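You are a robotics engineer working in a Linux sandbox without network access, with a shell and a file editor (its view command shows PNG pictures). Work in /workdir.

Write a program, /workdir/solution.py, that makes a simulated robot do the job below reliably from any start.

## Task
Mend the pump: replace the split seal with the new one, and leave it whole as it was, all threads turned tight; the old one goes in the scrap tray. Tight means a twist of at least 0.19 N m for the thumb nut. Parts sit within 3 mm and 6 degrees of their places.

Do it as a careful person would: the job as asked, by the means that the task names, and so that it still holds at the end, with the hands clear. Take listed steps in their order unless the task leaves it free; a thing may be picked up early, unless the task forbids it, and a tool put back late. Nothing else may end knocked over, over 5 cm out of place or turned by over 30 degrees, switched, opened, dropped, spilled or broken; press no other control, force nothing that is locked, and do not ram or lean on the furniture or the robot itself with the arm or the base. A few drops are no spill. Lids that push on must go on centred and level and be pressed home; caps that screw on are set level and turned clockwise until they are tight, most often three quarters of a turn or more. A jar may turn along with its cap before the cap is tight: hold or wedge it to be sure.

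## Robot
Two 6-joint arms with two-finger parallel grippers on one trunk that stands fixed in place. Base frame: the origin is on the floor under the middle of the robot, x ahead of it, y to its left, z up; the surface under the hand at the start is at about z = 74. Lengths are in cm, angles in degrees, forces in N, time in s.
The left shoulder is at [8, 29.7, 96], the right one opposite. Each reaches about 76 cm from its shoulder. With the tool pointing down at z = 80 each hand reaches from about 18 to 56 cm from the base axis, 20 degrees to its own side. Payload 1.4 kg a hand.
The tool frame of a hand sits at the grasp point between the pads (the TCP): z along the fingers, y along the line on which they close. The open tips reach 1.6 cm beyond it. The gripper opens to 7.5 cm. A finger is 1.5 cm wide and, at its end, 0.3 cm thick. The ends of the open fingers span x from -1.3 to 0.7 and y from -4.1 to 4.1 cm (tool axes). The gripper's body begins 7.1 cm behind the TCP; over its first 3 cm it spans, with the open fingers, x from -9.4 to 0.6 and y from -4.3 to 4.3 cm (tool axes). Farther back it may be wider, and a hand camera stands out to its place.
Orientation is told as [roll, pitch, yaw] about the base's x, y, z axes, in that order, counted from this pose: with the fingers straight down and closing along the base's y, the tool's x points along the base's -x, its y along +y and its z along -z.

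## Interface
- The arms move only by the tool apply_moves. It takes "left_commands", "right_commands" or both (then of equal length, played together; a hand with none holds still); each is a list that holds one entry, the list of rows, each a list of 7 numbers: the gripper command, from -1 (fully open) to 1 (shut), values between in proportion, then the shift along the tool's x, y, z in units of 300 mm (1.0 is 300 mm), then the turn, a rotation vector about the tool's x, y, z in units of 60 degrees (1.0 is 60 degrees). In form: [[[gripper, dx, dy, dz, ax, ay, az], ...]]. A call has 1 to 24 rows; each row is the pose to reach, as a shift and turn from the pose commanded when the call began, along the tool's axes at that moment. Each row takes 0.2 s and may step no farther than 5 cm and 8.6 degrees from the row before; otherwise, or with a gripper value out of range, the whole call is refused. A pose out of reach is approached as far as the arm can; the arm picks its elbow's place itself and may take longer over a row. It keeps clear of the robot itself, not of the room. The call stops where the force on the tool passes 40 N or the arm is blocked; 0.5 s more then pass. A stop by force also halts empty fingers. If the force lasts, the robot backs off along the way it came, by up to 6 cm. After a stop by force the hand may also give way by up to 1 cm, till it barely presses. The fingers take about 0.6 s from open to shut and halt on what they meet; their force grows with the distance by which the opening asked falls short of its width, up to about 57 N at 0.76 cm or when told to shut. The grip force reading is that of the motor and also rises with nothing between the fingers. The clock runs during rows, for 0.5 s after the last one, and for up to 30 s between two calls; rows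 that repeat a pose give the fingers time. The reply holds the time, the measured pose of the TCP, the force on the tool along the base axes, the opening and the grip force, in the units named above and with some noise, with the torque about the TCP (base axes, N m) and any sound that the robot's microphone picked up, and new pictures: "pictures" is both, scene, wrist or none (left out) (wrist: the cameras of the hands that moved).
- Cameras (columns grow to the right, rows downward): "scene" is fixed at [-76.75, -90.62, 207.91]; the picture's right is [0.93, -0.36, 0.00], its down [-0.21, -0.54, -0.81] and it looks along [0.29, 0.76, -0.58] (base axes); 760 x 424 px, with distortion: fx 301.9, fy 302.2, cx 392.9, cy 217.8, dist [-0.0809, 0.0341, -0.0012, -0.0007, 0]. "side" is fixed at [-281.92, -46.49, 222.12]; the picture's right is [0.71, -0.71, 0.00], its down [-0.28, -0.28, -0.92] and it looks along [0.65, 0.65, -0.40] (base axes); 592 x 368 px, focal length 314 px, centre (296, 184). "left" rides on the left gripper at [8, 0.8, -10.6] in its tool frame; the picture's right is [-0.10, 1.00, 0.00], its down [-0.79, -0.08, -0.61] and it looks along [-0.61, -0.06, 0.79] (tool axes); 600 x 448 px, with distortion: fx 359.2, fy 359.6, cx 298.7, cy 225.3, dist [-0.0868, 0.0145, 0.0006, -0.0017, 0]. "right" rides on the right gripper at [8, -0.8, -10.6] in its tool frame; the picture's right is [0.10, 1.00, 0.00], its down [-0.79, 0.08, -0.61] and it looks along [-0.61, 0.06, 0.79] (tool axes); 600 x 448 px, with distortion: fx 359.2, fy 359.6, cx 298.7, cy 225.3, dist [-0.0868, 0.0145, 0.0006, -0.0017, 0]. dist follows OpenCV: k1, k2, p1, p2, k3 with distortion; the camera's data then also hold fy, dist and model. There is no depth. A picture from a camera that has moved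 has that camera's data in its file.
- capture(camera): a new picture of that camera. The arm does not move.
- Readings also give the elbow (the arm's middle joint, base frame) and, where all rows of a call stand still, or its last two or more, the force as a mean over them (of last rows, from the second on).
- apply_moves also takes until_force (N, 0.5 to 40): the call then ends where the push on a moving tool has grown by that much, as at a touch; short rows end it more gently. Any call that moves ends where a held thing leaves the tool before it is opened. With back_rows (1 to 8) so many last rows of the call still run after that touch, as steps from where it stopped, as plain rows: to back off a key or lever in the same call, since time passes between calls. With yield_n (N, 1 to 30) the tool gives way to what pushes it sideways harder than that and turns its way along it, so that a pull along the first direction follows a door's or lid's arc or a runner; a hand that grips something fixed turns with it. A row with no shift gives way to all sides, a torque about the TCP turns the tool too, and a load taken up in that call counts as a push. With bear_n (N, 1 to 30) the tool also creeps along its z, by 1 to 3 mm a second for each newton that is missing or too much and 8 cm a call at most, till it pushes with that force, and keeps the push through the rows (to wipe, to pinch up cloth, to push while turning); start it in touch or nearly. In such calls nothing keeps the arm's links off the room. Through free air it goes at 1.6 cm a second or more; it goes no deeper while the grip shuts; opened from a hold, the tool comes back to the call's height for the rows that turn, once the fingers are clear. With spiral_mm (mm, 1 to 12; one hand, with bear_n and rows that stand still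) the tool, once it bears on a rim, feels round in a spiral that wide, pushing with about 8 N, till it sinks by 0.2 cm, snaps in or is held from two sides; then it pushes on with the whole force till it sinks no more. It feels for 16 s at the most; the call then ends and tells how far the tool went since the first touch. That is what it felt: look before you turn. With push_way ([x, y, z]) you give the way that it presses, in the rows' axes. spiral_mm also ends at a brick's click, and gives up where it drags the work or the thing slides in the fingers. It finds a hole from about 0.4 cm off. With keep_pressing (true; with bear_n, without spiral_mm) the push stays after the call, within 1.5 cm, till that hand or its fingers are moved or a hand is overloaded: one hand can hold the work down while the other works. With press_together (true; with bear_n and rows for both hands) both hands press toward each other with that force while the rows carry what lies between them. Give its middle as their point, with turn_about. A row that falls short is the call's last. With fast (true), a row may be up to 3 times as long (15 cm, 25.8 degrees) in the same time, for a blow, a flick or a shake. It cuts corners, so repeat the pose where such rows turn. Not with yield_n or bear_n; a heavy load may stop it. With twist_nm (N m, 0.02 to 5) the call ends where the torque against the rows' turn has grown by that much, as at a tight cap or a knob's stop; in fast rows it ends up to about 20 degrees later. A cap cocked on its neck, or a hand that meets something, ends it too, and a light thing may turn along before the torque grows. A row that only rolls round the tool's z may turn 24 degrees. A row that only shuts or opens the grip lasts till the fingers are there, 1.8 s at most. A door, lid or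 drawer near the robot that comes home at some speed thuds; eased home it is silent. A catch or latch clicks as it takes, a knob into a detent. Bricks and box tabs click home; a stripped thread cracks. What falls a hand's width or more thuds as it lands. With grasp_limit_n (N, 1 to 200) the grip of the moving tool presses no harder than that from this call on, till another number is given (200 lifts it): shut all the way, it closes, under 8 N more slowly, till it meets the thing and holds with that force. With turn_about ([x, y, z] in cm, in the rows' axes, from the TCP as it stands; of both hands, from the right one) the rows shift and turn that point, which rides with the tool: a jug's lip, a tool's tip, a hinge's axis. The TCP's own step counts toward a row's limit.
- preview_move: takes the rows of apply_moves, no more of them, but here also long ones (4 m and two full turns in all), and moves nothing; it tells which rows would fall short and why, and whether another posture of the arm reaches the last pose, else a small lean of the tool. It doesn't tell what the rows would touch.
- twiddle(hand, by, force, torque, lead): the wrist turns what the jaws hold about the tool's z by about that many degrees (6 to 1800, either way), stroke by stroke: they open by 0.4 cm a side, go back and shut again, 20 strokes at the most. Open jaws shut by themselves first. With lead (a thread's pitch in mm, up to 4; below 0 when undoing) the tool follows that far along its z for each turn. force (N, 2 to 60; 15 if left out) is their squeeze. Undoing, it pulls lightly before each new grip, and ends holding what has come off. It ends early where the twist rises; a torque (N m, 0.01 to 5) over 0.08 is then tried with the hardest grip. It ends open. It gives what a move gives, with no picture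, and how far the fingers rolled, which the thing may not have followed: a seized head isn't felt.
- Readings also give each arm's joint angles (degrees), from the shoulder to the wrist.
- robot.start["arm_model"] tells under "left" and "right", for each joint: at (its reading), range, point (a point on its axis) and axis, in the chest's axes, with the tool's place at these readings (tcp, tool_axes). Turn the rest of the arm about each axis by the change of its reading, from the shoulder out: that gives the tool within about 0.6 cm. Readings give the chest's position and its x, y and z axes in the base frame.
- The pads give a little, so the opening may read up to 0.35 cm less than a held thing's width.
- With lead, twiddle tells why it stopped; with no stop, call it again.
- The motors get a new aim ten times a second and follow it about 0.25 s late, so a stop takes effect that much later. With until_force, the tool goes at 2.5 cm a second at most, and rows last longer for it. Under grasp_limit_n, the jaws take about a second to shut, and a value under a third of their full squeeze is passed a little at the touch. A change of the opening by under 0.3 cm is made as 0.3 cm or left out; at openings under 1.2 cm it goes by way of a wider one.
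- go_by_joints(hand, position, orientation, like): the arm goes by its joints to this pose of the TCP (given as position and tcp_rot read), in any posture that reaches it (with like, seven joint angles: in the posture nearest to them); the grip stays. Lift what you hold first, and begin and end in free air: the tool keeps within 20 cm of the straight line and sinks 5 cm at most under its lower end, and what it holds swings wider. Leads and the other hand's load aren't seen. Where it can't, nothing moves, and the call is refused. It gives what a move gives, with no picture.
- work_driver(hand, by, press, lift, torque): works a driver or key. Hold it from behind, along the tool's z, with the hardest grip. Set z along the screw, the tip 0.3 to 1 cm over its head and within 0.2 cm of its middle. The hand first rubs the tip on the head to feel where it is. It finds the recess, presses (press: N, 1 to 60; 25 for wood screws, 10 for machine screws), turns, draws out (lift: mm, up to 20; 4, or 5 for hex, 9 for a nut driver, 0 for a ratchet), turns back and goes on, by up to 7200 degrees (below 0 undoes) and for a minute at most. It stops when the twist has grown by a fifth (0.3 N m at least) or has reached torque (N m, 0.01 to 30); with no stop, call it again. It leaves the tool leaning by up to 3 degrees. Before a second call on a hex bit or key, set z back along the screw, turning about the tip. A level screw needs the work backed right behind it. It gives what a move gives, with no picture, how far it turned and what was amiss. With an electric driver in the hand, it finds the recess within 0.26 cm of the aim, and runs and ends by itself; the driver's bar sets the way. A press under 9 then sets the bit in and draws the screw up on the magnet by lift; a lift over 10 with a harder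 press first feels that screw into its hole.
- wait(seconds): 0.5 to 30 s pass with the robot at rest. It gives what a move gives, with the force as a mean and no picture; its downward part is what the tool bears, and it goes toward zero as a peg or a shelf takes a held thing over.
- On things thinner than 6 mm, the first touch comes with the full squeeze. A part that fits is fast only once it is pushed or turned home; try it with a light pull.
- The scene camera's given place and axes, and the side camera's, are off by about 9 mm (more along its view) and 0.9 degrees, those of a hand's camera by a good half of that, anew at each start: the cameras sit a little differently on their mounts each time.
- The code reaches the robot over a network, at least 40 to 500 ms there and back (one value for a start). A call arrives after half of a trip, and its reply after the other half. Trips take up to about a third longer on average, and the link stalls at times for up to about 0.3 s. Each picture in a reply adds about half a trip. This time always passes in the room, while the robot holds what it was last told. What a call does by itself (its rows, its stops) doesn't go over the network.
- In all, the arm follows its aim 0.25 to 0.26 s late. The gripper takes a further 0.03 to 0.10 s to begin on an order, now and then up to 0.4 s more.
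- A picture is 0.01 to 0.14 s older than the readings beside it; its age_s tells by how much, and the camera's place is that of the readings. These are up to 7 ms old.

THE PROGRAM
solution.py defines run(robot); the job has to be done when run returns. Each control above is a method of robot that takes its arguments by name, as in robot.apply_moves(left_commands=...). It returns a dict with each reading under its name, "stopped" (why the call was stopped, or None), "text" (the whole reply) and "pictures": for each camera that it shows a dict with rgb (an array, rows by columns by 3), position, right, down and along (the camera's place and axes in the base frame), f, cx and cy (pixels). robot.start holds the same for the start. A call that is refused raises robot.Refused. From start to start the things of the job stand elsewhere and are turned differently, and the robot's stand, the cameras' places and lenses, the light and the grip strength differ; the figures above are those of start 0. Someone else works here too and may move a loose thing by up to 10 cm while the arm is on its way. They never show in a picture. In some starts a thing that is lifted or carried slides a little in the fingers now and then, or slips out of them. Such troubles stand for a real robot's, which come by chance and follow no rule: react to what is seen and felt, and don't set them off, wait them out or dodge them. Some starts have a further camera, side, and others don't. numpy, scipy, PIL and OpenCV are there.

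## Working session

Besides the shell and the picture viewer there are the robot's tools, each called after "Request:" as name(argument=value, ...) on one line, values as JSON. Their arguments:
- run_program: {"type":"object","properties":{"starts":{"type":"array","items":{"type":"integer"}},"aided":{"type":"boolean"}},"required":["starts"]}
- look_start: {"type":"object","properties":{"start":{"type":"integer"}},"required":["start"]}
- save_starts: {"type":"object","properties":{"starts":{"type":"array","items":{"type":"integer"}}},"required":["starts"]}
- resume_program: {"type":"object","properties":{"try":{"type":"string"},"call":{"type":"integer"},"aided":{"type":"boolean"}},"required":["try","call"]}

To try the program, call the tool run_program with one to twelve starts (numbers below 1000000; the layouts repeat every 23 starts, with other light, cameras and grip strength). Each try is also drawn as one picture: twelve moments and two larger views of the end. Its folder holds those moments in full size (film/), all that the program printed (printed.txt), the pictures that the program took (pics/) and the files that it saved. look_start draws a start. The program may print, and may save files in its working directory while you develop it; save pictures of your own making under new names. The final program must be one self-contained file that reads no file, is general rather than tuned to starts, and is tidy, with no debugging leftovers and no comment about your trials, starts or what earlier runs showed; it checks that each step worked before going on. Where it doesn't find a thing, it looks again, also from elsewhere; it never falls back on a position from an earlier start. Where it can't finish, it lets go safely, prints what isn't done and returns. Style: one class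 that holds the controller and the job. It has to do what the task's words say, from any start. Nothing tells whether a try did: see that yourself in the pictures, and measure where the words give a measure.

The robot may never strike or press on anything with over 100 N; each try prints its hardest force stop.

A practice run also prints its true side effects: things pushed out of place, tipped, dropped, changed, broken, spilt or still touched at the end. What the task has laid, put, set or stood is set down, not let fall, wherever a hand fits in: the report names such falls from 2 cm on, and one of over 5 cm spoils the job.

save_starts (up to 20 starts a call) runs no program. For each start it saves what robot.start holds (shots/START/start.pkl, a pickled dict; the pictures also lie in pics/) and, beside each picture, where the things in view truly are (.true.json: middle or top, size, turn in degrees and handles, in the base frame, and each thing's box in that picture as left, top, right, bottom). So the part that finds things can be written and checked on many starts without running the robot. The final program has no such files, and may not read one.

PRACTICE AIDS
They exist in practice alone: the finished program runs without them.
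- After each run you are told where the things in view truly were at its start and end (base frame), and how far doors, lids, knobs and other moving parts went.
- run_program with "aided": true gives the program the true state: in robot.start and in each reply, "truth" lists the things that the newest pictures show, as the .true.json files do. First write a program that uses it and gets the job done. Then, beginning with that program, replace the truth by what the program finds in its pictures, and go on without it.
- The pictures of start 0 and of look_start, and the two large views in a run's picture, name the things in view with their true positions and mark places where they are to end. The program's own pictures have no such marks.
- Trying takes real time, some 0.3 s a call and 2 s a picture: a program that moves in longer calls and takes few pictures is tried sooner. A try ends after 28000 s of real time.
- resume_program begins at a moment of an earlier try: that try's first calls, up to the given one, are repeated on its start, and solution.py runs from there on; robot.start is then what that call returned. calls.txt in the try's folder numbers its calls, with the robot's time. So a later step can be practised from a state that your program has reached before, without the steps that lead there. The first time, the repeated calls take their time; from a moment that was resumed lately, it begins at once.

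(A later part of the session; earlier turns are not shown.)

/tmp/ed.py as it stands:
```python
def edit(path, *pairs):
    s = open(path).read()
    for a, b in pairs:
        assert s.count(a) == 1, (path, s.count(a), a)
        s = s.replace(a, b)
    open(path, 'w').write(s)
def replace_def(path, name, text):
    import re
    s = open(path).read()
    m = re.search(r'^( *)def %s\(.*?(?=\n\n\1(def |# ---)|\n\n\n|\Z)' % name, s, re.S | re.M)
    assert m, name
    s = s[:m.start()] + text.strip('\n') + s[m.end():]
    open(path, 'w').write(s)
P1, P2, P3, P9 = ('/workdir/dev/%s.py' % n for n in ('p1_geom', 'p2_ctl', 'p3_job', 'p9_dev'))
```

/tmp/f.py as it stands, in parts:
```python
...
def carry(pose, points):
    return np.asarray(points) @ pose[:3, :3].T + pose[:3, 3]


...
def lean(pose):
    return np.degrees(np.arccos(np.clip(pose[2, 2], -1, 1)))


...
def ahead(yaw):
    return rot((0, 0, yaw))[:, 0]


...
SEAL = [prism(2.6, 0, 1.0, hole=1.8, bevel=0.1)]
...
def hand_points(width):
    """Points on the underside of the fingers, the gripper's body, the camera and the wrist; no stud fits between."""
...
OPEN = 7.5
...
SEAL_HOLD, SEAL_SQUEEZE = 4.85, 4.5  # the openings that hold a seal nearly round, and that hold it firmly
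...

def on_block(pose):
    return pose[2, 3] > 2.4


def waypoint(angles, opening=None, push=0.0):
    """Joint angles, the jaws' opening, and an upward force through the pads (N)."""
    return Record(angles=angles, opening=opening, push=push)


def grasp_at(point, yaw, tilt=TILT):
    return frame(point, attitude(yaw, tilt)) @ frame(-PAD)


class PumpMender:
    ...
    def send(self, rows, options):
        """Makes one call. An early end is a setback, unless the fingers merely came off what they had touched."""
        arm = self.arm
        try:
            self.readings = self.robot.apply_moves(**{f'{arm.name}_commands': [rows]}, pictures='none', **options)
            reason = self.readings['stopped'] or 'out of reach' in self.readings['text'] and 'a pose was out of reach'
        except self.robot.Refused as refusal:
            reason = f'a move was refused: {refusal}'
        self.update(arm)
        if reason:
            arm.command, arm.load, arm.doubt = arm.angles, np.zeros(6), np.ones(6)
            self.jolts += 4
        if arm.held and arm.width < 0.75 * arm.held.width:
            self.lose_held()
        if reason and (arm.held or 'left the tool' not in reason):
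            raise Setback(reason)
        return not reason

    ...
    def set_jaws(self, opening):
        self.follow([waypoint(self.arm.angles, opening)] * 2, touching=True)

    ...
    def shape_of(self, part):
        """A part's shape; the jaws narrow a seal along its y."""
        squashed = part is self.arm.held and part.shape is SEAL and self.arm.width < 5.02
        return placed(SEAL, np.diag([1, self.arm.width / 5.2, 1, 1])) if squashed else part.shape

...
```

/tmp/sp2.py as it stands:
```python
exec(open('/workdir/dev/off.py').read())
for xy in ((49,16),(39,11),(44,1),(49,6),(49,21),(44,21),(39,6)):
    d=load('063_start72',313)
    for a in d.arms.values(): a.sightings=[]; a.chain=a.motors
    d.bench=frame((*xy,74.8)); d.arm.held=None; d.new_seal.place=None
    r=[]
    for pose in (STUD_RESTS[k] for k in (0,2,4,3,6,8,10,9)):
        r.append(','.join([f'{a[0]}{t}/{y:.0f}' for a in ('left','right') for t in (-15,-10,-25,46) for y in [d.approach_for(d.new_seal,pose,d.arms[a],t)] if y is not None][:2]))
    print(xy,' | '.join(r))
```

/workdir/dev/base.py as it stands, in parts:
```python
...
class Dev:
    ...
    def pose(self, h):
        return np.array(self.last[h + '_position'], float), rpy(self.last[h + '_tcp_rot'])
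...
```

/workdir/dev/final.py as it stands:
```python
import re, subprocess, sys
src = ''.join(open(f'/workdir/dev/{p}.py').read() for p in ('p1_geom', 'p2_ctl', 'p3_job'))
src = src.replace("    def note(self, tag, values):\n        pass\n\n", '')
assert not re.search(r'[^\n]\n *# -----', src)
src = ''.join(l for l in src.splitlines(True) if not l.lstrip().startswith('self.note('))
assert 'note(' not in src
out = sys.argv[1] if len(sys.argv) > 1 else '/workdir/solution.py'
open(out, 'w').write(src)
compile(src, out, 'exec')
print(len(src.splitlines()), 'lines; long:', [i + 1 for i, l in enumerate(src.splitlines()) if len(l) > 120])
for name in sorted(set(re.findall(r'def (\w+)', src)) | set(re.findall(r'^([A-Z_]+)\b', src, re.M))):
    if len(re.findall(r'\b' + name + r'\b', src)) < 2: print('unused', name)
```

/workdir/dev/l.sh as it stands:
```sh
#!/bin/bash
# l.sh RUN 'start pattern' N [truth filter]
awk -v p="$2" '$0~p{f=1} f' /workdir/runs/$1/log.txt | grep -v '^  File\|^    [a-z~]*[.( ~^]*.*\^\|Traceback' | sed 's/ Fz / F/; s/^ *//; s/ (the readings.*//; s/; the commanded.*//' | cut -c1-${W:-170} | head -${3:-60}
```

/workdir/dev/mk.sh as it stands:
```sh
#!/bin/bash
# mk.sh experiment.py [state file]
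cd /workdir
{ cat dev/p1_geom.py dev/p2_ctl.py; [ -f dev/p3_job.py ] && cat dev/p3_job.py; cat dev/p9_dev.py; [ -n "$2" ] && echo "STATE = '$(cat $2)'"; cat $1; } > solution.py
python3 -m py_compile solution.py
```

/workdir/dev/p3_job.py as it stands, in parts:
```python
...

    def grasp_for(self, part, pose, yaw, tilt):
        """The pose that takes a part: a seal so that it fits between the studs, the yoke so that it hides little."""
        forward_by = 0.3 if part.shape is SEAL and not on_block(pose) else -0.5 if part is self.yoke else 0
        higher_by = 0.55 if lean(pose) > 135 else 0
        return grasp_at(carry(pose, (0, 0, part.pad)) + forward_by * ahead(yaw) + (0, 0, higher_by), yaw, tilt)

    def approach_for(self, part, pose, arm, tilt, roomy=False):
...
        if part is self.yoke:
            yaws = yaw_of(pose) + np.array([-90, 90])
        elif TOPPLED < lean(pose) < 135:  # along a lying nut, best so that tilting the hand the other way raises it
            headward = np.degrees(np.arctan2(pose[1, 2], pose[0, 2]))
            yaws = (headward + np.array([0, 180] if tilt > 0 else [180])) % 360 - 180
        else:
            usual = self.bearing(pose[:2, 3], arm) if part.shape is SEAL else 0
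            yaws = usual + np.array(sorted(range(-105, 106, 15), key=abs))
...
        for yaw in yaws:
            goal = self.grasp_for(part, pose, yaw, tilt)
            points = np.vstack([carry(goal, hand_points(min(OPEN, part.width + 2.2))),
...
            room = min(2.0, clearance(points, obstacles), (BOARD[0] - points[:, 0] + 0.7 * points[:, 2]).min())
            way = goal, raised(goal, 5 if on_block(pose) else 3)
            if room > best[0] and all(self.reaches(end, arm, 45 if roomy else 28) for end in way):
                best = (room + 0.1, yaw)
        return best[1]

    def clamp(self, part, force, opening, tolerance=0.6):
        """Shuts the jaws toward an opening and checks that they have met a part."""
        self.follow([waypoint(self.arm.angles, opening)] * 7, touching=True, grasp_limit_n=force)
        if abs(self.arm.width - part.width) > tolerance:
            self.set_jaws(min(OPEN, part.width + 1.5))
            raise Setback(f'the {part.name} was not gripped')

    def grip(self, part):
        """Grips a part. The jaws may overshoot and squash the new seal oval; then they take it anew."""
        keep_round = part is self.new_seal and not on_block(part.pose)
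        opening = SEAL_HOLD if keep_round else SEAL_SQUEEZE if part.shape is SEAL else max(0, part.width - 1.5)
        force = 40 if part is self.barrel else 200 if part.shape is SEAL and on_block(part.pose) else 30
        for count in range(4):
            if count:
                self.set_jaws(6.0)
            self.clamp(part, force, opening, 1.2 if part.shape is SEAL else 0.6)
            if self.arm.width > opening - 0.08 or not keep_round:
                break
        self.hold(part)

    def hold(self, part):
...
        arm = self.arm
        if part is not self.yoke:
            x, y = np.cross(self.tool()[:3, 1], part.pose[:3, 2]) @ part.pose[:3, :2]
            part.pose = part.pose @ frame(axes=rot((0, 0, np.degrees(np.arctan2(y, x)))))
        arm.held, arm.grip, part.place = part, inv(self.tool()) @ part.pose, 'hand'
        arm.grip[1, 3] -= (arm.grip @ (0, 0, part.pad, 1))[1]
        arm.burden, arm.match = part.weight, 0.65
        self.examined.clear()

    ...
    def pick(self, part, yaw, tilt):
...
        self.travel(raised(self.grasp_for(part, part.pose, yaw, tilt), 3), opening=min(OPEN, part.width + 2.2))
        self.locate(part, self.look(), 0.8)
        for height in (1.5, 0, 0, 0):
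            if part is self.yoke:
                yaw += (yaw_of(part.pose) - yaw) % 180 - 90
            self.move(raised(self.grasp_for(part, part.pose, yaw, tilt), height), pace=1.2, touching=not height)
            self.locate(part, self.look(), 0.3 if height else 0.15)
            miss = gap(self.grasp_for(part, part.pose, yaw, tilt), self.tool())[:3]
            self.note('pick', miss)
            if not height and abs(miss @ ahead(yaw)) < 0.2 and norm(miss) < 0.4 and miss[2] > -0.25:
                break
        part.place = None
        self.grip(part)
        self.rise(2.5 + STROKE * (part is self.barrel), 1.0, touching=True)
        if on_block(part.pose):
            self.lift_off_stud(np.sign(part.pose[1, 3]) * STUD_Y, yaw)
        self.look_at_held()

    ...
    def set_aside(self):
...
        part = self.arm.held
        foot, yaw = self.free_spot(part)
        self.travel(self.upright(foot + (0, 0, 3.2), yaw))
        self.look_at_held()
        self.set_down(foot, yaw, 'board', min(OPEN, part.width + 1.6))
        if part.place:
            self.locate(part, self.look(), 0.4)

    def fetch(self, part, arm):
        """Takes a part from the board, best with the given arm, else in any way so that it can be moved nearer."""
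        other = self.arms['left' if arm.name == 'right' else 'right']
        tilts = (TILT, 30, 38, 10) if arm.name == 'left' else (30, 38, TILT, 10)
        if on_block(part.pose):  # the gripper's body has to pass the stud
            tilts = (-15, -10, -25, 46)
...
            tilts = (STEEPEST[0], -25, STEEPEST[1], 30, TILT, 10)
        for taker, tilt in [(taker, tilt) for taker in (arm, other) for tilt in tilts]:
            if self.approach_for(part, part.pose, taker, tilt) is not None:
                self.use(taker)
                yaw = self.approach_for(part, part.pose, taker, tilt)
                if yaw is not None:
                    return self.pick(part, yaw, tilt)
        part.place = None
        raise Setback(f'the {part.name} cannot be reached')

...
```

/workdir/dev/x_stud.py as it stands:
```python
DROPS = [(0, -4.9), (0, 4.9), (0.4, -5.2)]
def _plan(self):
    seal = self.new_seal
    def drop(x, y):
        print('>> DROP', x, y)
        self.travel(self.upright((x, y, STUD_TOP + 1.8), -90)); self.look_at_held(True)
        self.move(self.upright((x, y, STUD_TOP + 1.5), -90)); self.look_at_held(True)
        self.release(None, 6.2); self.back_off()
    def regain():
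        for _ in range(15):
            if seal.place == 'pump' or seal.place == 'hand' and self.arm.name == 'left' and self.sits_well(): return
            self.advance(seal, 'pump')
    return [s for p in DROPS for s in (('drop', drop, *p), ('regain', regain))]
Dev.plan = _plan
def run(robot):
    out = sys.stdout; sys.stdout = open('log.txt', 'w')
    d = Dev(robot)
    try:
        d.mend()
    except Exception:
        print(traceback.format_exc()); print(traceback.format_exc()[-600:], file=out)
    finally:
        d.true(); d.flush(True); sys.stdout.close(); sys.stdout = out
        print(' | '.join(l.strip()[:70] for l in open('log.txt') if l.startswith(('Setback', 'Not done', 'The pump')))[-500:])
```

```bash
cd /workdir; cat > /tmp/e.py <<'E'
exec(open('/workdir/dev/ed.py').read())
edit(P2,("""def on_block(pose):
    return pose[2, 3] > 2.4
""",'''def round_stud(part, pose=None):
    """Whether a part is a seal that lies round a stud, or has been taken from there."""
    _, y, z = (part.pose if pose is None else pose)[:3, 3]
    return part.shape is SEAL and abs(y) > 2.8 and z > 2.4


def span(part, pose=None):
    """How wide a part is between the pads. A seal round a stud is taken by its wall, where it does not give."""
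    return 0.8 if round_stud(part, pose) else part.width
'''),
("0.75 * arm.held.width","0.75 * span(arm.held) - 0.1"),
("part.shape is SEAL and self.arm.width < 5.02","part.shape is SEAL and 3 < self.arm.width < 5.02"))
replace_def(P3,'grasp_for','''
    def grasp_for(self, part, pose, yaw, tilt):
        """The pose that takes a part: a seal so that it fits between the studs, the yoke so that it hides little."""
        offset = ahead(yaw) * (0.3 if part.shape is SEAL else -0.5 if part is self.yoke else 0)
        if round_stud(part, pose):
            offset = ahead(yaw + 90) * np.copysign(2.2, ahead(yaw + 90) @ pose[:3, 3])
        higher_by = 0.55 if lean(pose) > 135 else 0
        return grasp_at(carry(pose, (0, 0, part.pad)) + offset + (0, 0, higher_by), yaw, tilt)
''')
replace_def(P3,'grip','''
    def grip(self, part):
        """Grips a part. The jaws may overshoot and squash the new seal oval; then they take it anew."""
        soft, opening = part.shape is SEAL and not round_stud(part), max(0, span(part) - 1.5)
        if soft:
            opening = SEAL_HOLD if part is self.new_seal else SEAL_SQUEEZE
        for count in range(4 if soft and part is self.new_seal else 1):
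            if count:
                self.set_jaws(6.0)
            self.clamp(part, 40 if part is self.barrel else 30, opening, 1.2 if soft else 0.6)
            if self.arm.width > opening - 0.08:
                break
        self.hold(part)
''')
edit(P3,
("hand_points(min(OPEN, part.width + 2.2))","hand_points(min(OPEN, span(part, pose) + 2.2))"),
("5 if on_block(pose) else 3","5 if round_stud(part, pose) else 3"),
("""        if abs(self.arm.width - part.width) > tolerance:
            self.set_jaws(min(OPEN, part.width + 1.5))""","""        if abs(self.arm.width - span(part)) > tolerance:
            self.set_jaws(min(OPEN, span(part) + 1.5))"""),
("""        arm.grip[1, 3] -= (arm.grip""","""        if not round_stud(part):
            arm.grip[1, 3] -= (arm.grip"""),
("opening=min(OPEN, part.width + 2.2))","opening=min(OPEN, span(part) + 2.2))"),
("        if on_block(part.pose):\n","        if round_stud(part):\n"),
("if on_block(part.pose):  #","if round_stud(part):  #"),
("min(OPEN, part.width + 1.6)","min(OPEN, span(part) + 1.6)"),
)
E
python3 /tmp/e.py; grep -n 'on_block\|part\.width' dev/p2_ctl.py dev/p3_job.py; python3 dev/final.py /tmp/f.py; python3 /tmp/sp2.py
```

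```text
dev/p2_ctl.py:44:    return 0.8 if round_stud(part, pose) else part.width
1841 lines; long: []
unused __init__
(49, 16) l-10/-84 | l-25/-129 | l-15/-114,l-25/-114 |  | l-15/63,l-25/63 | l-25/63 | l-15/94,l-10/34 | 
(39, 11) l-15/-67,l-10/-97 | l-25/-126,r-25/-43 | l-15/-96,l-10/-6 |  | l-25/37 | l-25/22 | l-15/-22,l-10/-7 | 
(44, 1) l-15/-148,l-10/-148 | l-25/-147,r-25/-41 | l-25/-146,r-10/-26 |  | l-15/57,l-25/42 | l-25/43 | l-15/28,l-10/28 | 
(49, 6) r-15/-69,r-25/-54 | l-25/-139,r-25/-69 |  |  | l-25/51 | l-25/51 | l-15/82,l-10/82 | 
(49, 21) l-15/-79,l-10/-94 | l-25/-123 | l-15/-108,l-10/-93 |  | l-15/55,l-25/-110 | l-25/70 | l-15/85,l-10/85 | 
(44, 21) l-15/-66,l-10/-96 | l-25/-125 | l-15/-95,l-10/-20 |  | l-25/39 | l-25/54 | l-15/9,l-10/-6 | 
(39, 6) l-15/-147,l-10/-87 | l-25/-132,r-25/-32 | l-15/-116,l-25/-131 |  | l-15/60,l-25/45 | l-25/30 | l-15/-14,l-10/1 | 
```

```bash
cd /workdir; cat > /tmp/e.py <<'E'
exec(open('/workdir/dev/ed.py').read())
edit(P2,("""def waypoint(""",'''def gape(part, pose=None):
    """The opening with which the jaws go round a part that is to be picked up."""
    return 2.3 if round_stud(part, pose) else min(OPEN, part.width + 2.2)


def waypoint('''))
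edit(P3,
("hand_points(min(OPEN, span(part, pose) + 2.2))","hand_points(gape(part, pose))"),
("opening=min(OPEN, span(part) + 2.2))","opening=gape(part))"),
("offset = ahead(yaw + 90) * np.copysign(2.2,","offset = 0.6 * ahead(yaw) + ahead(yaw + 90) * np.copysign(2.1,"))
E
python3 /tmp/e.py; python3 dev/final.py /tmp/f.py; python3 /tmp/sp2.py; sed -i '1s/.*/DROPS = [(0, -4.9), (0, 4.9), (0.3, -3.7), (0.4, -5.2)]/' dev/x_stud.py;  dev/mk.sh dev/x_stud.py runs/063_start72/state_313.txt
```

```text
1846 lines; long: []
unused __init__
(49, 16) l-15/-114,l-10/-84 | l-15/-114,l-10/-84 | l-15/-114,l-10/-114 | l46/-90 | l-15/48,l-10/48 | l-15/48,l-10/33 | l-15/49,l-10/34 | 
(39, 11) l-15/-82,l-10/-52 | l-15/-81,l-10/-51 | l-15/-96,l-10/-51 | l46/-90 | l-15/37,l-10/52 | l-15/-8,l-10/7 | l-15/-22,l-10/-22 | r46/90
(44, 1) l-15/-148,l-10/-148 | l-15/-147,l-10/-147 | l-25/-146,r-15/-41 | l46/-90 | l-15/27,l-10/57 | l-15/28,l-10/13 | l-15/28,l-10/28 | r46/90
(49, 6) l-15/-140,l-10/-140 | l-25/-139,r-15/-69 | r-15/-70,r-10/-70 | l46/-90 | l-15/51,l-10/51 | l-15/51,l-10/36 | l-15/52,l-10/52 | r46/90
(49, 21) l-15/-79,l-10/-64 | l-15/-78,l-10/-78 | l-15/-108,l-10/-78 | l46/-90 | l-15/40,l-10/55 | l-15/55,l-10/40 | l-15/55,l-10/40 | 
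(44, 21) l-15/-51,l-10/-51 | l-15/-65,l-10/-20 | l-15/-65,l-10/-35 | l46/-90 | l-15/39,l-10/54 | l-15/9,l-10/9 | l-15/24,l-10/-6 | 
(39, 6) l-15/-117,l-10/-87 | l-15/-117,l-10/-87 | l-15/-116,l-10/-116 | l46/-90 | l-15/30,l-10/60 | l-15/-15,l-10/15 | l-15/1,l-10/-29 | r46/90
```

Request:
resume_program(try="063_start72", call=313, aided=true)

```text
start 72: the program ran to its end; ended at 1052 s after 217 calls; force stops 0; side effects: none; picture: runs/071_start72/film.png
truly, at the start (base frame, cm): new seal middle [52.9, -3.1, 75.3], turned -5.0 degrees; pump cylinder middle [44.0, 1.0, 82.2], turned -90.0 degrees; pump piston middle [44.0, 1.0, 85.0], turned -90.0 degrees; stroke spacer middle [44.0, 1.0, 82.2], turned -90.0 degrees; guide bush middle [44.0, 1.0, 86.0], turned -90.0 degrees; pump yoke middle [44.0, 1.0, 86.9], turned -90.0 degrees; thumb nut middle [44.0, 5.5, 88.2], turned -90.0 degrees; thumb nut middle [44.0, -3.5, 88.2], turned -90.0 degrees; split seal middle [44.0, 1.0, 78.5], turned -90.0 degrees; scrap tray top [53.0, -25.5, 75.2], turned -90.0 degrees; valve block middle [44.0, 1.0, 81.8], turned -90.0 degrees; service board middle [44.0, 1.0, 74.4], turned -90.0 degrees; scrap tray middle [53.0, -25.5, 76.2], turned -90.0 degrees
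truly, at the end (base frame, cm): new seal middle [44.2, -2.4, 79.5], turned -161.0 degrees; pump yoke middle [47.8, 18.2, 75.3], turned -90.0 degrees; split seal middle [36.8, -6.7, 75.3], turned 17.0 degrees; scrap tray top [53.0, -25.5, 75.2], turned -90.0 degrees; valve block middle [44.0, 1.0, 81.8], turned -90.0 degrees; service board middle [44.0, 1.0, 74.4], turned -90.0 degrees; orange cloth middle [39.4, -47.4, 76.5], its own corners [[48.0, -44.8, 74.5], [46.2, -51.8, 74.5], [42.8, -51.5, 75.0], [33.3, -39.0, 74.5]], 26% lying open; cloth tray middle [41.0, -47.5, 75.2], turned -90.0 degrees; pump leaflet middle [71.1, -2.4, 87.3], turned -91.0 degrees; scrap tray middle [53.0, -25.5, 76.2], turned -90.0 degrees
y", line 1360, in fetch
    raise Setback(f'the {part.name} cannot be reached')
<run_path>.Setback: the new seal cannot be reached

During handling of the above exception, another exception occurred:

Traceback (most recent call last):
  File "solution.py", line 1985, in run
    d.mend()
    ~~~~~~^^
  File "solution.py", line 1861, in mend
    self.back_off()
    ~~~~~~~~~~~~~^^
  File "solution.py", line 1927, in back_off
    if self.fails > 9 or self.total > 18: raise RuntimeError('dev limit')
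                                          ^^^^^^^^^^^^^^^^^^^^^^^^^^^^^^^
RuntimeError: dev limit

tback: the new seal was not gripped. | Setback: the new seal cannot be reached. | Setback: the new seal cannot be reached. | Setback: the new seal cannot be reached. | Setback: the new seal cannot be reached. | Setback: the new seal cannot be reached. | Setback: the new seal cannot be reached. | Setback: the new seal cannot be reached. | Setback: the new seal cannot be reached. | Setback: the new seal cannot be reached. | Setback: the new seal cannot be reached. | Not done: regain; drop; regain.
```

```bash
cd /workdir; W=100 dev/l.sh 071_start72 'DROP' 300 | sed 's/; cylin.*//; s/; yoke.*//' | uniq | grep -v 'locate\|on pump\|^pick\|^v[12]\|thud\|^spot\|^\[call\|^>> new\|^sits' | uniq | head -60
```

```text
>> DROP 0 -4.9
held 0 -4.77 16.04 0.03 0.16 -89.94 0.84 F2.6 w 4.83 v117 r0.53/197
held 0.05 -4.85 15.65 0.3 0.11 -90.28 0.81 F0.3 w 4.83 v118 r0.53/194
truth new 0,-4.7,3.7
Setback: the new seal was not gripped.
truth new 0,-5.1,3.7
held -0.62 -5.2 5.87 -0.33 1.8 -145.5 0.75 F-1.4 w 0.98 v135 r0.49/518
held -0.16 -4.49 8.4 0.85 2.5 -145.36 0.83 F-0.9 w 0.94 v136 r0.50/486
held 0.54 -4.8 11.38 -22.51 -9.9 -144.6 0.88 F-1.2 w 0.94 v137 r0.56/532
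held 1.1 -5.2 16.71 -17.99 -16.49 -145.51 0.89 F0.2 w 0.94 v138 r0.56/574
truth new 1.3,-5,17.3 t18
held -11.1 -14.28 3.93 -23.14 -7.45 -145 0.91 F0.0 w 0.94 v139 X0.00/0
truth new -10.9,-14.2,0.5
held -10.72 -14.36 2.64 0.04 -0.05 -87.95 0.88 F-2.3 w 4.87 v144 X0.00/0
>> DROP 0 4.9
held 0.02 5.12 15.46 0 0.54 -89.6 0.86 F0.1 w 4.87 v145 r0.58/383
held 0.17 4.69 15.46 -0.2 -0.3 -90.1 0.86 F0.2 w 4.87 v146 r0.62/374
truth new 0.2,4.9,3.7
held 0.96 4.74 5.57 -1.86 -1.49 29.99 0.8 F-1.1 w 0.8 v155 r0.54/540
held -0.01 4.43 8.32 -2.11 -0.08 30.32 0.85 F-0.7 w 0.8 v156 r0.60/539
held -0.05 4.71 11.49 4.43 -18.59 29.85 0.87 F0.3 w 0.8 v157 r0.60/603
held -0.05 4.47 15.95 4.06 -17.8 29.51 0.92 F-3.3 w 0.77 v158 r0.55/579
truth new -0.4,4.4,16.6 t18
held -11.12 -13.77 2.66 -23.14 -5.55 -143.91 0.9 F0.6 w 0.77 v159 X0.00/0
truth new -10.8,-14,0.5
held -10.81 -14.29 2.91 -0.1 -0.19 -87.99 0.88 F-1.3 w 4.76 v164 X0.00/0
>> DROP 0.3 -3.7
held 0.29 -3.63 15.61 -0.19 0.73 -90.06 0.87 F-2.2 w 4.76 v165 r0.58/220
held 0.33 -3.69 15.23 0.14 0.42 -89.84 0.86 F0.4 w 4.76 v166 r0.57/229
truth new 0.2,-3.4,4.7 t24
Setback: the new seal cannot be reached.
truth new 0.2,-3.4,4.7 t24
Setback: the new seal cannot be reached.
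truth new 0.2,-3.4,4.7 t24
Setback: the new seal cannot be reached.
truth new 0.2,-3.4,4.7 t24
Setback: the new seal cannot be reached.
truth new 0.2,-3.4,4.7 t24
Setback: the new seal cannot be reached.
truth new 0.2,-3.4,4.7 t24
Setback: the new seal cannot be reached.
truth new 0.2,-3.4,4.7 t24
Setback: the new seal cannot be reached.
truth new 0.2,-3.4,4.7 t24
Setback: the new seal cannot be reached.
truth new 0.2,-3.4,4.7 t24
Setback: the new seal cannot be reached.
truth new 0.2,-3.4,4.7 t24
Setback: the new seal cannot be reached.
Not done: regain; drop; regain.
self.attempt(*steps[0][1:])
r = super().attempt(*a); self.done += 1
return step(*arguments)
self.advance(seal, 'pump')
self.checkpoint(); self.true(); return super().advance(part, place)
self.fetch(part, arm)
raise Setback(f'the {part.name} cannot be reached')
<run_path>.Setback: the new seal cannot be reached

During handling of the above exception, another exception occurred:
```

```bash
cd /workdir && wc -l dev/p1.py dev/p2.py dev/p3.py && grep -n "def approach_for" -A 60 dev/p*.py | grep -v "_v[0-9]" | head -120
```

```text
0 totalwc: dev/p1.py: No such file or directory
wc: dev/p2.py: No such file or directory
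wc: dev/p3.py: No such file or directory
```

```bash
cd /workdir && cat dev/x_stud.py && cat dev/mk.sh && grep -n "^class \|^    def \|^def " dev/p1.py dev/p2.py dev/p3.py | awk -F: '{printf "%s:%s:%s\n",$1,$2,$3}' | sed 's/dev\///; s/(.*//' | tr '\n' ' ' | sed 's/     def / /g'
```

```text
DROPS = [(0, -4.9), (0, 4.9), (0.3, -3.7), (0.4, -5.2)]
def _plan(self):
    seal = self.new_seal
    def drop(x, y):
        print('>> DROP', x, y)
        self.travel(self.upright((x, y, STUD_TOP + 1.8), -90)); self.look_at_held(True)
        self.move(self.upright((x, y, STUD_TOP + 1.5), -90)); self.look_at_held(True)
        self.release(None, 6.2); self.back_off()
    def regain():
        for _ in range(15):
            if seal.place == 'pump' or seal.place == 'hand' and self.arm.name == 'left' and self.sits_well(): return
            self.advance(seal, 'pump')
    return [s for p in DROPS for s in (('drop', drop, *p), ('regain', regain))]
Dev.plan = _plan
def run(robot):
    out = sys.stdout; sys.stdout = open('log.txt', 'w')
    d = Dev(robot)
    try:
        d.mend()
    except Exception:
        print(traceback.format_exc()); print(traceback.format_exc()[-600:], file=out)
    finally:
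        d.true(); d.flush(True); sys.stdout.close(); sys.stdout = out
        print(' | '.join(l.strip()[:70] for l in open('log.txt') if l.startswith(('Setback', 'Not done', 'The pump')))[-500:])
#!/bin/bash
# mk.sh experiment.py [state file]
cd /workdir
{ cat dev/p1_geom.py dev/p2_ctl.py; [ -f dev/p3_job.py ] && cat dev/p3_job.py; cat dev/p9_dev.py; [ -n "$2" ] && echo "STATE = '$(cat $2)'"; cat $1; } > solution.py
python3 -m py_compile solution.pygrep: dev/p1.py: No such file or directory
grep: dev/p2.py: No such file or directory
grep: dev/p3.py: No such file or directory
```

```bash
cd /workdir && wc -l dev/p1_geom.py dev/p2_ctl.py dev/p3_job.py && sed -n 1,420p dev/p3_job.py
```

```text
  558 dev/p1_geom.py
  627 dev/p2_ctl.py
  685 dev/p3_job.py
 1870 total

    def note(self, tag, values):
        pass

    # ------------------------------------------------------------ taking from the board and setting down

    def grasp_for(self, part, pose, yaw, tilt):
        """The pose that takes a part: a seal so that it fits between the studs, the yoke so that it hides little."""
        offset = ahead(yaw) * (0.3 if part.shape is SEAL else -0.5 if part is self.yoke else 0)
        if round_stud(part, pose):
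            offset = 0.6 * ahead(yaw) + ahead(yaw + 90) * np.copysign(2.1, ahead(yaw + 90) @ pose[:3, 3])
        higher_by = 0.55 if lean(pose) > 135 else 0
        return grasp_at(carry(pose, (0, 0, part.pad)) + offset + (0, 0, higher_by), yaw, tilt)

    def approach_for(self, part, pose, arm, tilt, roomy=False):
        """The heading from which an arm best gets at a part at pose, or None; roomy asks for ample space and reach."""
        if part is self.yoke:
            yaws = yaw_of(pose) + np.array([-90, 90])
        elif TOPPLED < lean(pose) < 135:  # along a lying nut, best so that tilting the hand the other way raises it
            headward = np.degrees(np.arctan2(pose[1, 2], pose[0, 2]))
            yaws = (headward + np.array([0, 180] if tilt > 0 else [180])) % 360 - 180
        else:
            usual = self.bearing(pose[:2, 3], arm) if part.shape is SEAL else 0
            yaws = usual + np.array(sorted(range(-105, 106, 15), key=abs))
        obstacles, best = BLOCK + self.shapes('pump', 'loose', 'board', but=part), (1.5 if roomy else 0.1, None)
        for yaw in yaws:
            goal = self.grasp_for(part, pose, yaw, tilt)
            points = np.vstack([carry(goal, hand_points(gape(part, pose))),
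                                carry(pose, rim_points(part.shape))[:None if roomy else 0]])
            room = min(2.0, clearance(points, obstacles), (BOARD[0] - points[:, 0] + 0.7 * points[:, 2]).min())
            way = goal, raised(goal, 5 if round_stud(part, pose) else 3)
            if room > best[0] and all(self.reaches(end, arm, 45 if roomy else 28) for end in way):
                best = (room + 0.1, yaw)
        return best[1]

    def clamp(self, part, force, opening, tolerance=0.6):
        """Shuts the jaws toward an opening and checks that they have met a part."""
        self.follow([waypoint(self.arm.angles, opening)] * 7, touching=True, grasp_limit_n=force)
        if abs(self.arm.width - span(part)) > tolerance:
            self.set_jaws(min(OPEN, span(part) + 1.5))
            raise Setback(f'the {part.name} was not gripped')

    def grip(self, part):
        """Grips a part. The jaws may overshoot and squash the new seal oval; then they take it anew."""
        soft, opening = part.shape is SEAL and not round_stud(part), max(0, span(part) - 1.5)
        if soft:
            opening = SEAL_HOLD if part is self.new_seal else SEAL_SQUEEZE
        for count in range(4 if soft and part is self.new_seal else 1):
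            if count:
                self.set_jaws(6.0)
            self.clamp(part, 40 if part is self.barrel else 30, opening, 1.2 if soft else 0.6)
            if self.arm.width > opening - 0.08:
                break
        self.hold(part)

    def hold(self, part):
        """From now on the part rides with the hand, centred between the jaws."""
        arm = self.arm
        if part is not self.yoke:
            x, y = np.cross(self.tool()[:3, 1], part.pose[:3, 2]) @ part.pose[:3, :2]
            part.pose = part.pose @ frame(axes=rot((0, 0, np.degrees(np.arctan2(y, x)))))
        arm.held, arm.grip, part.place = part, inv(self.tool()) @ part.pose, 'hand'
        if not round_stud(part):
            arm.grip[1, 3] -= (arm.grip @ (0, 0, part.pad, 1))[1]
        arm.burden, arm.match = part.weight, 0.65
        self.examined.clear()

    def release(self, place, opening):
        """Eases off the push and lets go."""
        arm, part = self.arm, self.arm.held
        part.pose, part.place, arm.held, arm.burden = self.held_pose(), place, None, 0.0
        eased = self.by_shoulder(0.05)
        self.follow([waypoint(eased)] * 2 + [waypoint(eased, opening)] * 3, touching=True)

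    def pick(self, part, yaw, tilt):
        """Takes a part from the board, or a seal off the stud round which it lies."""
        self.travel(raised(self.grasp_for(part, part.pose, yaw, tilt), 3), opening=gape(part))
        self.locate(part, self.look(), 0.8)
        for height in (1.5, 0, 0, 0):
            if part is self.yoke:
                yaw += (yaw_of(part.pose) - yaw) % 180 - 90
            self.move(raised(self.grasp_for(part, part.pose, yaw, tilt), height), pace=1.2, touching=not height)
            self.locate(part, self.look(), 0.3 if height else 0.15)
            miss = gap(self.grasp_for(part, part.pose, yaw, tilt), self.tool())[:3]
            self.note('pick', miss)
            if not height and abs(miss @ ahead(yaw)) < 0.2 and norm(miss) < 0.4 and miss[2] > -0.25:
                break
        part.place = None
        self.grip(part)
        self.rise(2.5 + STROKE * (part is self.barrel), 1.0, touching=True)
        if round_stud(part):
            self.lift_off_stud(np.sign(part.pose[1, 3]) * STUD_Y, yaw)
        self.look_at_held()

    def lift_off_stud(self, y, yaw):
        """Draws the held seal up a stud; once the gripper's body is above the stud, the hand may tilt as usual."""
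        self.move(frame((0, y, 8.5) - self.look_at_held()[:3, 3]) @ self.tool(), pace=1, touching=True)
        for height in (11.5, STUD_TOP + 2):
            self.look_at_held()
            self.move(self.upright((0, y, height), yaw), pace=0.5, touching=True)

    def holding_tilt(self):
        """The hand's tilt that brings the held part nearest to upright."""
        x, _, z = self.arm.grip[:3, 2]
        return np.clip(np.degrees(np.arctan2(-x, -z)), *(STEEPEST if self.arm.held.shape is NUT else (5, 40)))

    def upright(self, foot, yaw):
        """The tool pose that holds the part as upright as the hand can, with its foot at a point, heading yaw."""
        grip = self.arm.grip
        roll = np.clip(np.degrees(np.arcsin(grip[1, 2])), -10, 10)
        axes = rot(roll * ahead(yaw)) @ attitude(yaw, self.holding_tilt())
        if self.arm.held is self.yoke:
            axes = rot((0, 0, (yaw - yaw_of(axes @ grip[:3, :3])) % 180 - 90)) @ axes
        return frame(foot - axes @ grip[:3, 3], axes)

    def free_spot(self, part):
        """The clear place nearest to a part's usual one, and the heading from which to set it down there."""
        arm, tilt = self.arm, self.holding_tilt()
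        taker, taker_tilt = (self.arms['right'], 30) if part is self.old_seal else (self.arms['left'], TILT)
        usual = np.add(part.spot, (0.6 * (49 - self.bench[0, 3]), 0))  # further out where the pump is near the robot
        spots = usual + np.mgrid[-20:21:2, -20:21:2].reshape(2, -1).T
        for spot in sorted(spots[(np.abs(spots) < BOARD - 4).all(1)], key=lambda spot: norm(spot - usual)):
            pose = frame((*spot, 0))
            yaw = self.approach_for(part, pose, arm, tilt, roomy=True)
            if yaw is not None and self.approach_for(part, pose, taker, taker_tilt, roomy=True) is not None:
                return pose[:3, 3], yaw
        raise Setback(f'there is no room for the {part.name}')

    def set_down(self, foot, yaw, place, opening):
        """Lowers the held part from above the point foot until it stands, and lets go."""
        part, level = self.arm.held, foot[2]
        points = np.vstack([hand_points(self.arm.width), carry(self.arm.grip, rim_points(part.shape))])
        foot = foot + (0, 0, max(0, level - 0.1 - carry(self.upright(foot, yaw), points)[:, 2].min()))
        self.move(self.upright(foot + (0, 0, 0.8), yaw), pace=1.2)
        if part is self.barrel:
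            self.move(self.upright(foot, yaw), pace=0.5, touching=True)
            self.arm.burden, self.arm.grip = 0.0, self.with_stroke(0)
            for force in (0, 1, 2, 3):
                if self.held_pose()[2, 3] > 0.5:
                    self.move(self.upright(foot, yaw), pace=0.5, touching=True, push=-force)
        for depth in (0.4, 0.9, 1.4):
            goal = self.upright(foot - (0, 0, depth), yaw)
            self.move(goal, pace=0.5, touching=True)
            if self.tool()[2, 3] > goal[2, 3] + 0.25:
                break
        self.release(place if lean(self.held_pose()) < TOPPLED else None, opening)
        part.pose = frame((*part.pose[:2, 3], level), rot((0, 0, yaw_of(part.pose))))
        self.rise(4, 2)

    def set_aside(self):
        """Stands the held part on a clear place of the board."""
        part = self.arm.held
        foot, yaw = self.free_spot(part)
        self.travel(self.upright(foot + (0, 0, 3.2), yaw))
        self.look_at_held()
        self.set_down(foot, yaw, 'board', min(OPEN, span(part) + 1.6))
        if part.place:
            self.locate(part, self.look(), 0.4)

    def fetch(self, part, arm):
        """Takes a part from the board, best with the given arm, else in any way so that it can be moved nearer."""
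        other = self.arms['left' if arm.name == 'right' else 'right']
        tilts = (TILT, 30, 38, 10) if arm.name == 'left' else (30, 38, TILT, 10)
        if round_stud(part):  # the gripper's body has to pass the stud
            tilts = (-15, -10, -25, 46)
        elif lean(part.pose) > TOPPLED:  # the hand rights a toppled nut by tilting from one extreme to the other
            tilts = (STEEPEST[0], -25, STEEPEST[1], 30, TILT, 10)
        for taker, tilt in [(taker, tilt) for taker in (arm, other) for tilt in tilts]:
            if self.approach_for(part, part.pose, taker, tilt) is not None:
                self.use(taker)
                yaw = self.approach_for(part, part.pose, taker, tilt)
                if yaw is not None:
                    return self.pick(part, yaw, tilt)
        part.place = None
        raise Setback(f'the {part.name} cannot be reached')

    def scrap(self):
        """Sets the held seal down in the scrap tray."""
        tray = self.tray
        for height, doubt in ((6, 1.0), (4, 0.3)):
            if tray.place is None:
                self.find(tray)
            yaw = self.bearing(tray.pose[:2, 3])
            self.travel(self.upright(tray.pose[:3, 3] + (0, 0, height), yaw))
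            self.locate(tray, self.look(), doubt)
        self.look_at_held()
        self.set_down(tray.pose[:3, 3] + (0, 0, 0.4), yaw, None, 6.0)
        self.find(self.old_seal)

    # ------------------------------------------------------------ working on the pump

    def reach_onto(self, point, yaw, tilt, opening, heights):
        """Lowers the open hand to a point of the pump, looking on the way."""
        for height in heights:
            goal = grasp_at(np.add(point, (0, 0, height)), yaw, tilt)
            if height == heights[0]:
                self.travel(goal, opening=opening)
            else:
                self.move(goal, pace=1.2, touching=not height)
            self.look(True)

    def line_up(self, mouth):
        """Steers the held part until its foot would land on the point mouth if the shoulder lowered it."""
        arm = self.arm
        for count in range(8):
            pose = self.look_at_held(True)
            arc = self.flow(arm.grip[:3, 3])[:3, 1]
            miss = (mouth - pose[:3, 3] - arc / arc[2] * (mouth[2] - pose[2, 3]))[:2]
            turn = -yaw_of(pose) if arm.held is self.yoke else 0.0
            self.note('line', np.r_[miss, turn, pose[2, 3] - mouth[2]])
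            if norm(miss) + 0.06 * abs(turn) < 0.08 + 0.01 * count:
                return
            angles = self.by_wrist(0.8 * miss, 0.8 * turn, arm.grip[:3, 3])
            if pose[2, 3] < mouth[2] + 0.25:
                angles = self.by_shoulder(mouth[2] + 0.6 - pose[2, 3], arm.grip[:3, 3])
            self.trim(angles)

    def lower_to(self, height, push=0.0):
        """Lowers the held part's foot by the shoulder alone."""
        rise = height - self.held_pose()[2, 3]
        count = 1 + int(abs(rise) / 0.3)
        path = [waypoint(self.by_shoulder(rise * (k + 1) / count, self.arm.grip[:3, 3]), push=-push)
                for k in range(count)]
        self.follow(path + path[-1:], touching=True)

    def start_onto(self, mouth, yaw, depth, coax=None):
        """Gets the held part onto the stud or spigot that ends at mouth, at least depth down it."""
        allowance = np.zeros(3)
        for count, offset in enumerate((0, 0, 0.15, -0.15, 0)):
            self.check_hold()
            self.move(self.upright(mouth + (0, 0, 0.9), yaw), pace=1, touching=count > 0)
            target = mouth + offset * ahead(yaw)
            self.line_up(target + allowance)
            for attempt in range(3):
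                if attempt < 2 or coax is None:
                    self.lower_to(mouth[2] - depth - 0.2 - 0.3 * attempt)
                else:
                    coax()
                pose = self.look_at_held(True)
                if not attempt:
                    allowance[:2] += np.clip(0.7 * (target - pose[:3, 3])[:2], -0.12, 0.12)
                if norm(pose[:2, 3] - mouth[:2]) > 0.5 or lean(pose) > 13:
                    break
                if pose[2, 3] < mouth[2] - depth:
                    return
            self.lower_to(mouth[2] + 0.9)
        raise Setback(f'the {self.arm.held.name} does not go on')

    def sits_well(self):
        """Whether the held part sits in the fingers as the work on the pump needs it."""
        part, tilt, pad = self.arm.held, self.holding_tilt(), carry(inv(self.arm.grip), PAD)
        self.note('sits', np.r_[tilt, pad])
        if part.shape is SEAL:
            return 14 < tilt < 25 and -0.3 < pad[0] < 0.8 and 0.5 < pad[2] < 1.42 and self.arm.width > 4.55
        centred = norm(pad[:2]) < (1.3 if part is self.yoke else 0.8)
        return 12 < tilt < 28 and centred and (part is self.barrel or abs(pad[2] - part.pad) < 0.6)

    def check_hold(self):
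        if not self.sits_well():
            raise Setback(f'the {self.arm.held.name} has shifted in the fingers')

    # ------------------------------------------------------------ the nuts

    def swing(self, centre):
        """The headings between which the hand can turn about an upright axis."""
        ends = []
        for side in (-10, 10):
            yaw = -20
            while abs(yaw + 20) < 100 and all(self.reaches(grasp_at(centre + (0, 0, z), yaw + side)) for z in (0, 2)):
                yaw += side
            ends.append(yaw)
        if ends[1] - ends[0] < 40:
            raise Setback('a nut is out of reach')
        return ends

    def arc(self, centre, start, end, pace, push=0.0):
        """Waypoints that turn the hand about an upright axis, by pace degrees a row."""
        yaws = np.linspace(start, end, 1 + int(np.ceil(abs(end - start) / pace)))[1:]
        return [waypoint(self.aim(grasp_at(centre, yaw)), push=push) for yaw in yaws]

    def stroke(self, centre, start, end, force, push):
        """Opens the jaws, goes round the nut at centre to the heading start, grips it and turns it to end."""
        path = [waypoint(self.arm.angles), waypoint(self.arm.angles, 3.8)]
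        path += self.arc(centre, heading(self.tool()), start, 23)
        path += [path[-1], waypoint(path[-1].angles, 1.8), *self.arc(centre, start, end, 20, push)]
        self.follow(path, touching=True, fast=True, grasp_limit_n=force)

    def reach_nut(self, nut):
        """Brings the open jaws round a nut; returns the headings between which they can turn it."""
        centre = carry(nut.pose, (0, 0, nut.pad))
        low, high = self.swing(centre)
        if norm(self.pad() - centre) > 0.8:
            self.reach_onto(centre, np.clip(0, low, high), TILT, 3.8, (3, 0))
        return low, high

    def unscrew(self, nut):
        """Undoes a nut stroke by stroke, pulling lightly, until it comes away in the fingers."""
        seated = nut.seat[2, 3]
        low, high = self.swing(carry(nut.seat, (0, 0, nut.pad)))
        for yaw in (high, (low + high) / 2, low):
            self.travel(grasp_at(carry(nut.pose, (0, 0, nut.pad + 2)), yaw), opening=3.8)
            self.look(True)
        self.move(grasp_at(carry(nut.pose, (0, 0, nut.pad)), low + 5), pace=1)
        nut.place = 'loose'
        height = self.height_on_pump(nut, nut.pose[2, 3])
        for _ in range(int(12 * 360 / (high - low))):
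            centre = (*nut.seat[:2, 3], min(height, seated + THREAD) + nut.pad)
            stiff = height < seated + 0.12
            self.stroke(centre, low, high, 45 if stiff else 25, -3 if stiff else 3.5)
            self.jolts += stiff
            lifted = self.pad()[2] - nut.pad
            if lifted > STUD_TOP - 0.2 and self.arm.width > 2.2:
                nut.pose = frame(self.pad() - (0, 0, nut.pad))
            else:
                height = self.height_on_pump(nut, max(height + PITCH * (high - low) / 360, lifted - 0.2), 0.3)
            if nut.pose[2, 3] > seated + THREAD + 0.3:
                self.hold(nut)
                self.rise(2.5, 1.2, touching=True)
                if self.look_at_held(True)[2, 3] > STUD_TOP + 0.6:
                    return
                self.release('loose', 3.8)
                height = self.height_on_pump(nut, seated + THREAD)
        raise Setback(f'the {nut.name} does not come off')

    def start_nut(self, nut):
        """Sets the held nut on its stud and gives it a first turn."""
        def coax():
            now = heading(self.tool())
            self.follow([waypoint(self.aim(self.upright(mouth - (0, 0, 0.4), turned)), push=-2)
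                         for turned in np.linspace(now, now - 50, 8)], touching=True)

        mouth = np.array([*nut.seat[:2, 3], STUD_TOP])
        low, high = self.swing(mouth)
        yaw = min(max(0, low + 50), high)
        self.travel(self.upright(mouth + (0, 0, 2.5), yaw))
        self.look_at_held(True)
        self.start_onto(mouth - 0.09 * ahead(yaw), yaw, 0.35, coax)  # a held nut looks a little nearer than it is
        self.follow(self.arc(mouth + (0, 0, nut.pad - 0.6), heading(self.tool()), low, 20, -2), True, fast=True)
        self.release('loose', 3.8)
        self.height_on_pump(nut, STUD_TOP - 0.7)

    def run_down(self, nut):
        """Turns a nut down until it just meets the yoke. Further alone, it would tip the yoke."""
        low, high = self.reach_nut(nut)
        height = self.height_on_pump(nut, nut.pose[2, 3])
        for count in range(int(14 * 360 / (high - low))):
            if height < nut.seat[2, 3] + 0.04:
                break
            turn = min(high - low, (height - nut.seat[2, 3]) / PITCH * 360)
            self.stroke((*nut.seat[:2, 3], height + nut.pad - 0.05), high, high - turn, 15, -2)
            before, height = height, self.height_on_pump(nut, height - PITCH * turn / 360)
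            if height < nut.seat[2, 3] + 0.15 and height > before - 0.01:
                break
        else:
            raise Setback(f'the {nut.name} does not run down')
        nut.place, nut.pose = 'pump', nut.seat
        self.set_jaws(3.8)
        self.rise(2.5)

    def tighten(self, nut):
        """Turns a seated nut in small steps until the twist is reached; returns how far it turned."""
        centre, turned = carry(nut.seat, (0, 0, nut.pad)), 0
        low, high = self.reach_nut(nut)
        low, high = max(low, -100), min(high, 40)
        while turned < 720:
            self.stroke(centre, high, high - 4, 45, -3)
            yaw, twist = high - 4, 0.0
            while yaw > low and twist < TIGHT:
                yaw = max(low, yaw - np.clip((TIGHT + 0.06 - twist) / 0.028, 4, 10))
                self.follow([waypoint(self.aim(grasp_at(centre, yaw)), push=-3)] * 4, touching=True)
                self.jolts += 1
                twist = max(twist, self.readings[f'{self.arm.name}_wrist_torque'][2])
                self.note('twist', [yaw, heading(self.tool()), self.readings[f'{self.arm.name}_wrist_torque'][2]])
            turned += high - yaw
            self.follow([waypoint(self.arm.angles)] * 2 + [waypoint(self.arm.angles, 3.8)] * 2, touching=True)
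            if twist >= TIGHT:
                self.rise(2.5)
                return turned
            self.look(True)
        raise Setback(f'the {nut.name} does not get tight')

    # ------------------------------------------------------------ the yoke and the cylinder

    def take_yoke(self, yoke):
        """Lifts the yoke off the studs and the piston's rod, easing it sideways if it binds."""
        self.reach_onto(carry(yoke.pose, (0, 0, yoke.pad)), -90, TILT, 5.2, (5, 2, 0))
        self.grip(yoke)
        self.move(self.upright((0, 0, STUD_TOP + 0.4), -90), pace=0.5, touching=True)
        for x, y in ((0, 0), (0.4, 0), (-0.4, 0), (0, 0.4), (0, -0.4)):
            self.move(self.upright((x, y, ROD_TOP + 1.7), -90), pace=1.2, touching=True)
            if self.look_at_held(True)[2, 3] > ROD_TOP + 0.5:
                return
        self.release('loose', 5.2)
        raise Setback('the yoke does not come off')

    def start_yoke(self, yoke):
        """Threads the held yoke over the piston's rod and then onto both studs."""
        self.travel(self.upright((0, 0, ROD_TOP + 1.5), -90))
        self.look_at_held(True)
        self.move(self.upright((0, 0, ROD_TOP + 0.6), -90), pace=1)
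        self.look_at_held(True)
        self.start_onto(np.array([0, 0, STUD_TOP]), -90, 0.4)
        self.lower_yoke(yoke)

    def lower_yoke(self, yoke):
        """Slides the yoke down onto the guide bush."""
        if yoke.place == 'loose':
            self.reach_onto(carry(yoke.pose, (0, 0, yoke.pad)), -90, TILT, 5.2, (4, 1.5, 0))
            self.grip(yoke)
        for push, (x, y) in zip((1, 2, 3, 4, 5, 6), ((0, 0), (0, 0), (0.4, 0), (-0.4, 0), (0, 0.4), (0, -0.4))):
            self.move(self.upright((x, y, yoke.seat[2, 3]), -90), pace=0.4, touching=True, push=-push)
            if self.look_at_held(True)[2, 3] < yoke.seat[2, 3] + 0.25:
                break
        self.release('loose', 5.2)
        height = self.height_on_pump(yoke, yoke.pose[2, 3])
        self.rise(4)
        if height > yoke.seat[2, 3] + 0.35:
            raise Setback('the yoke does not go down')
        yoke.place, yoke.pose = 'pump', yoke.seat
```

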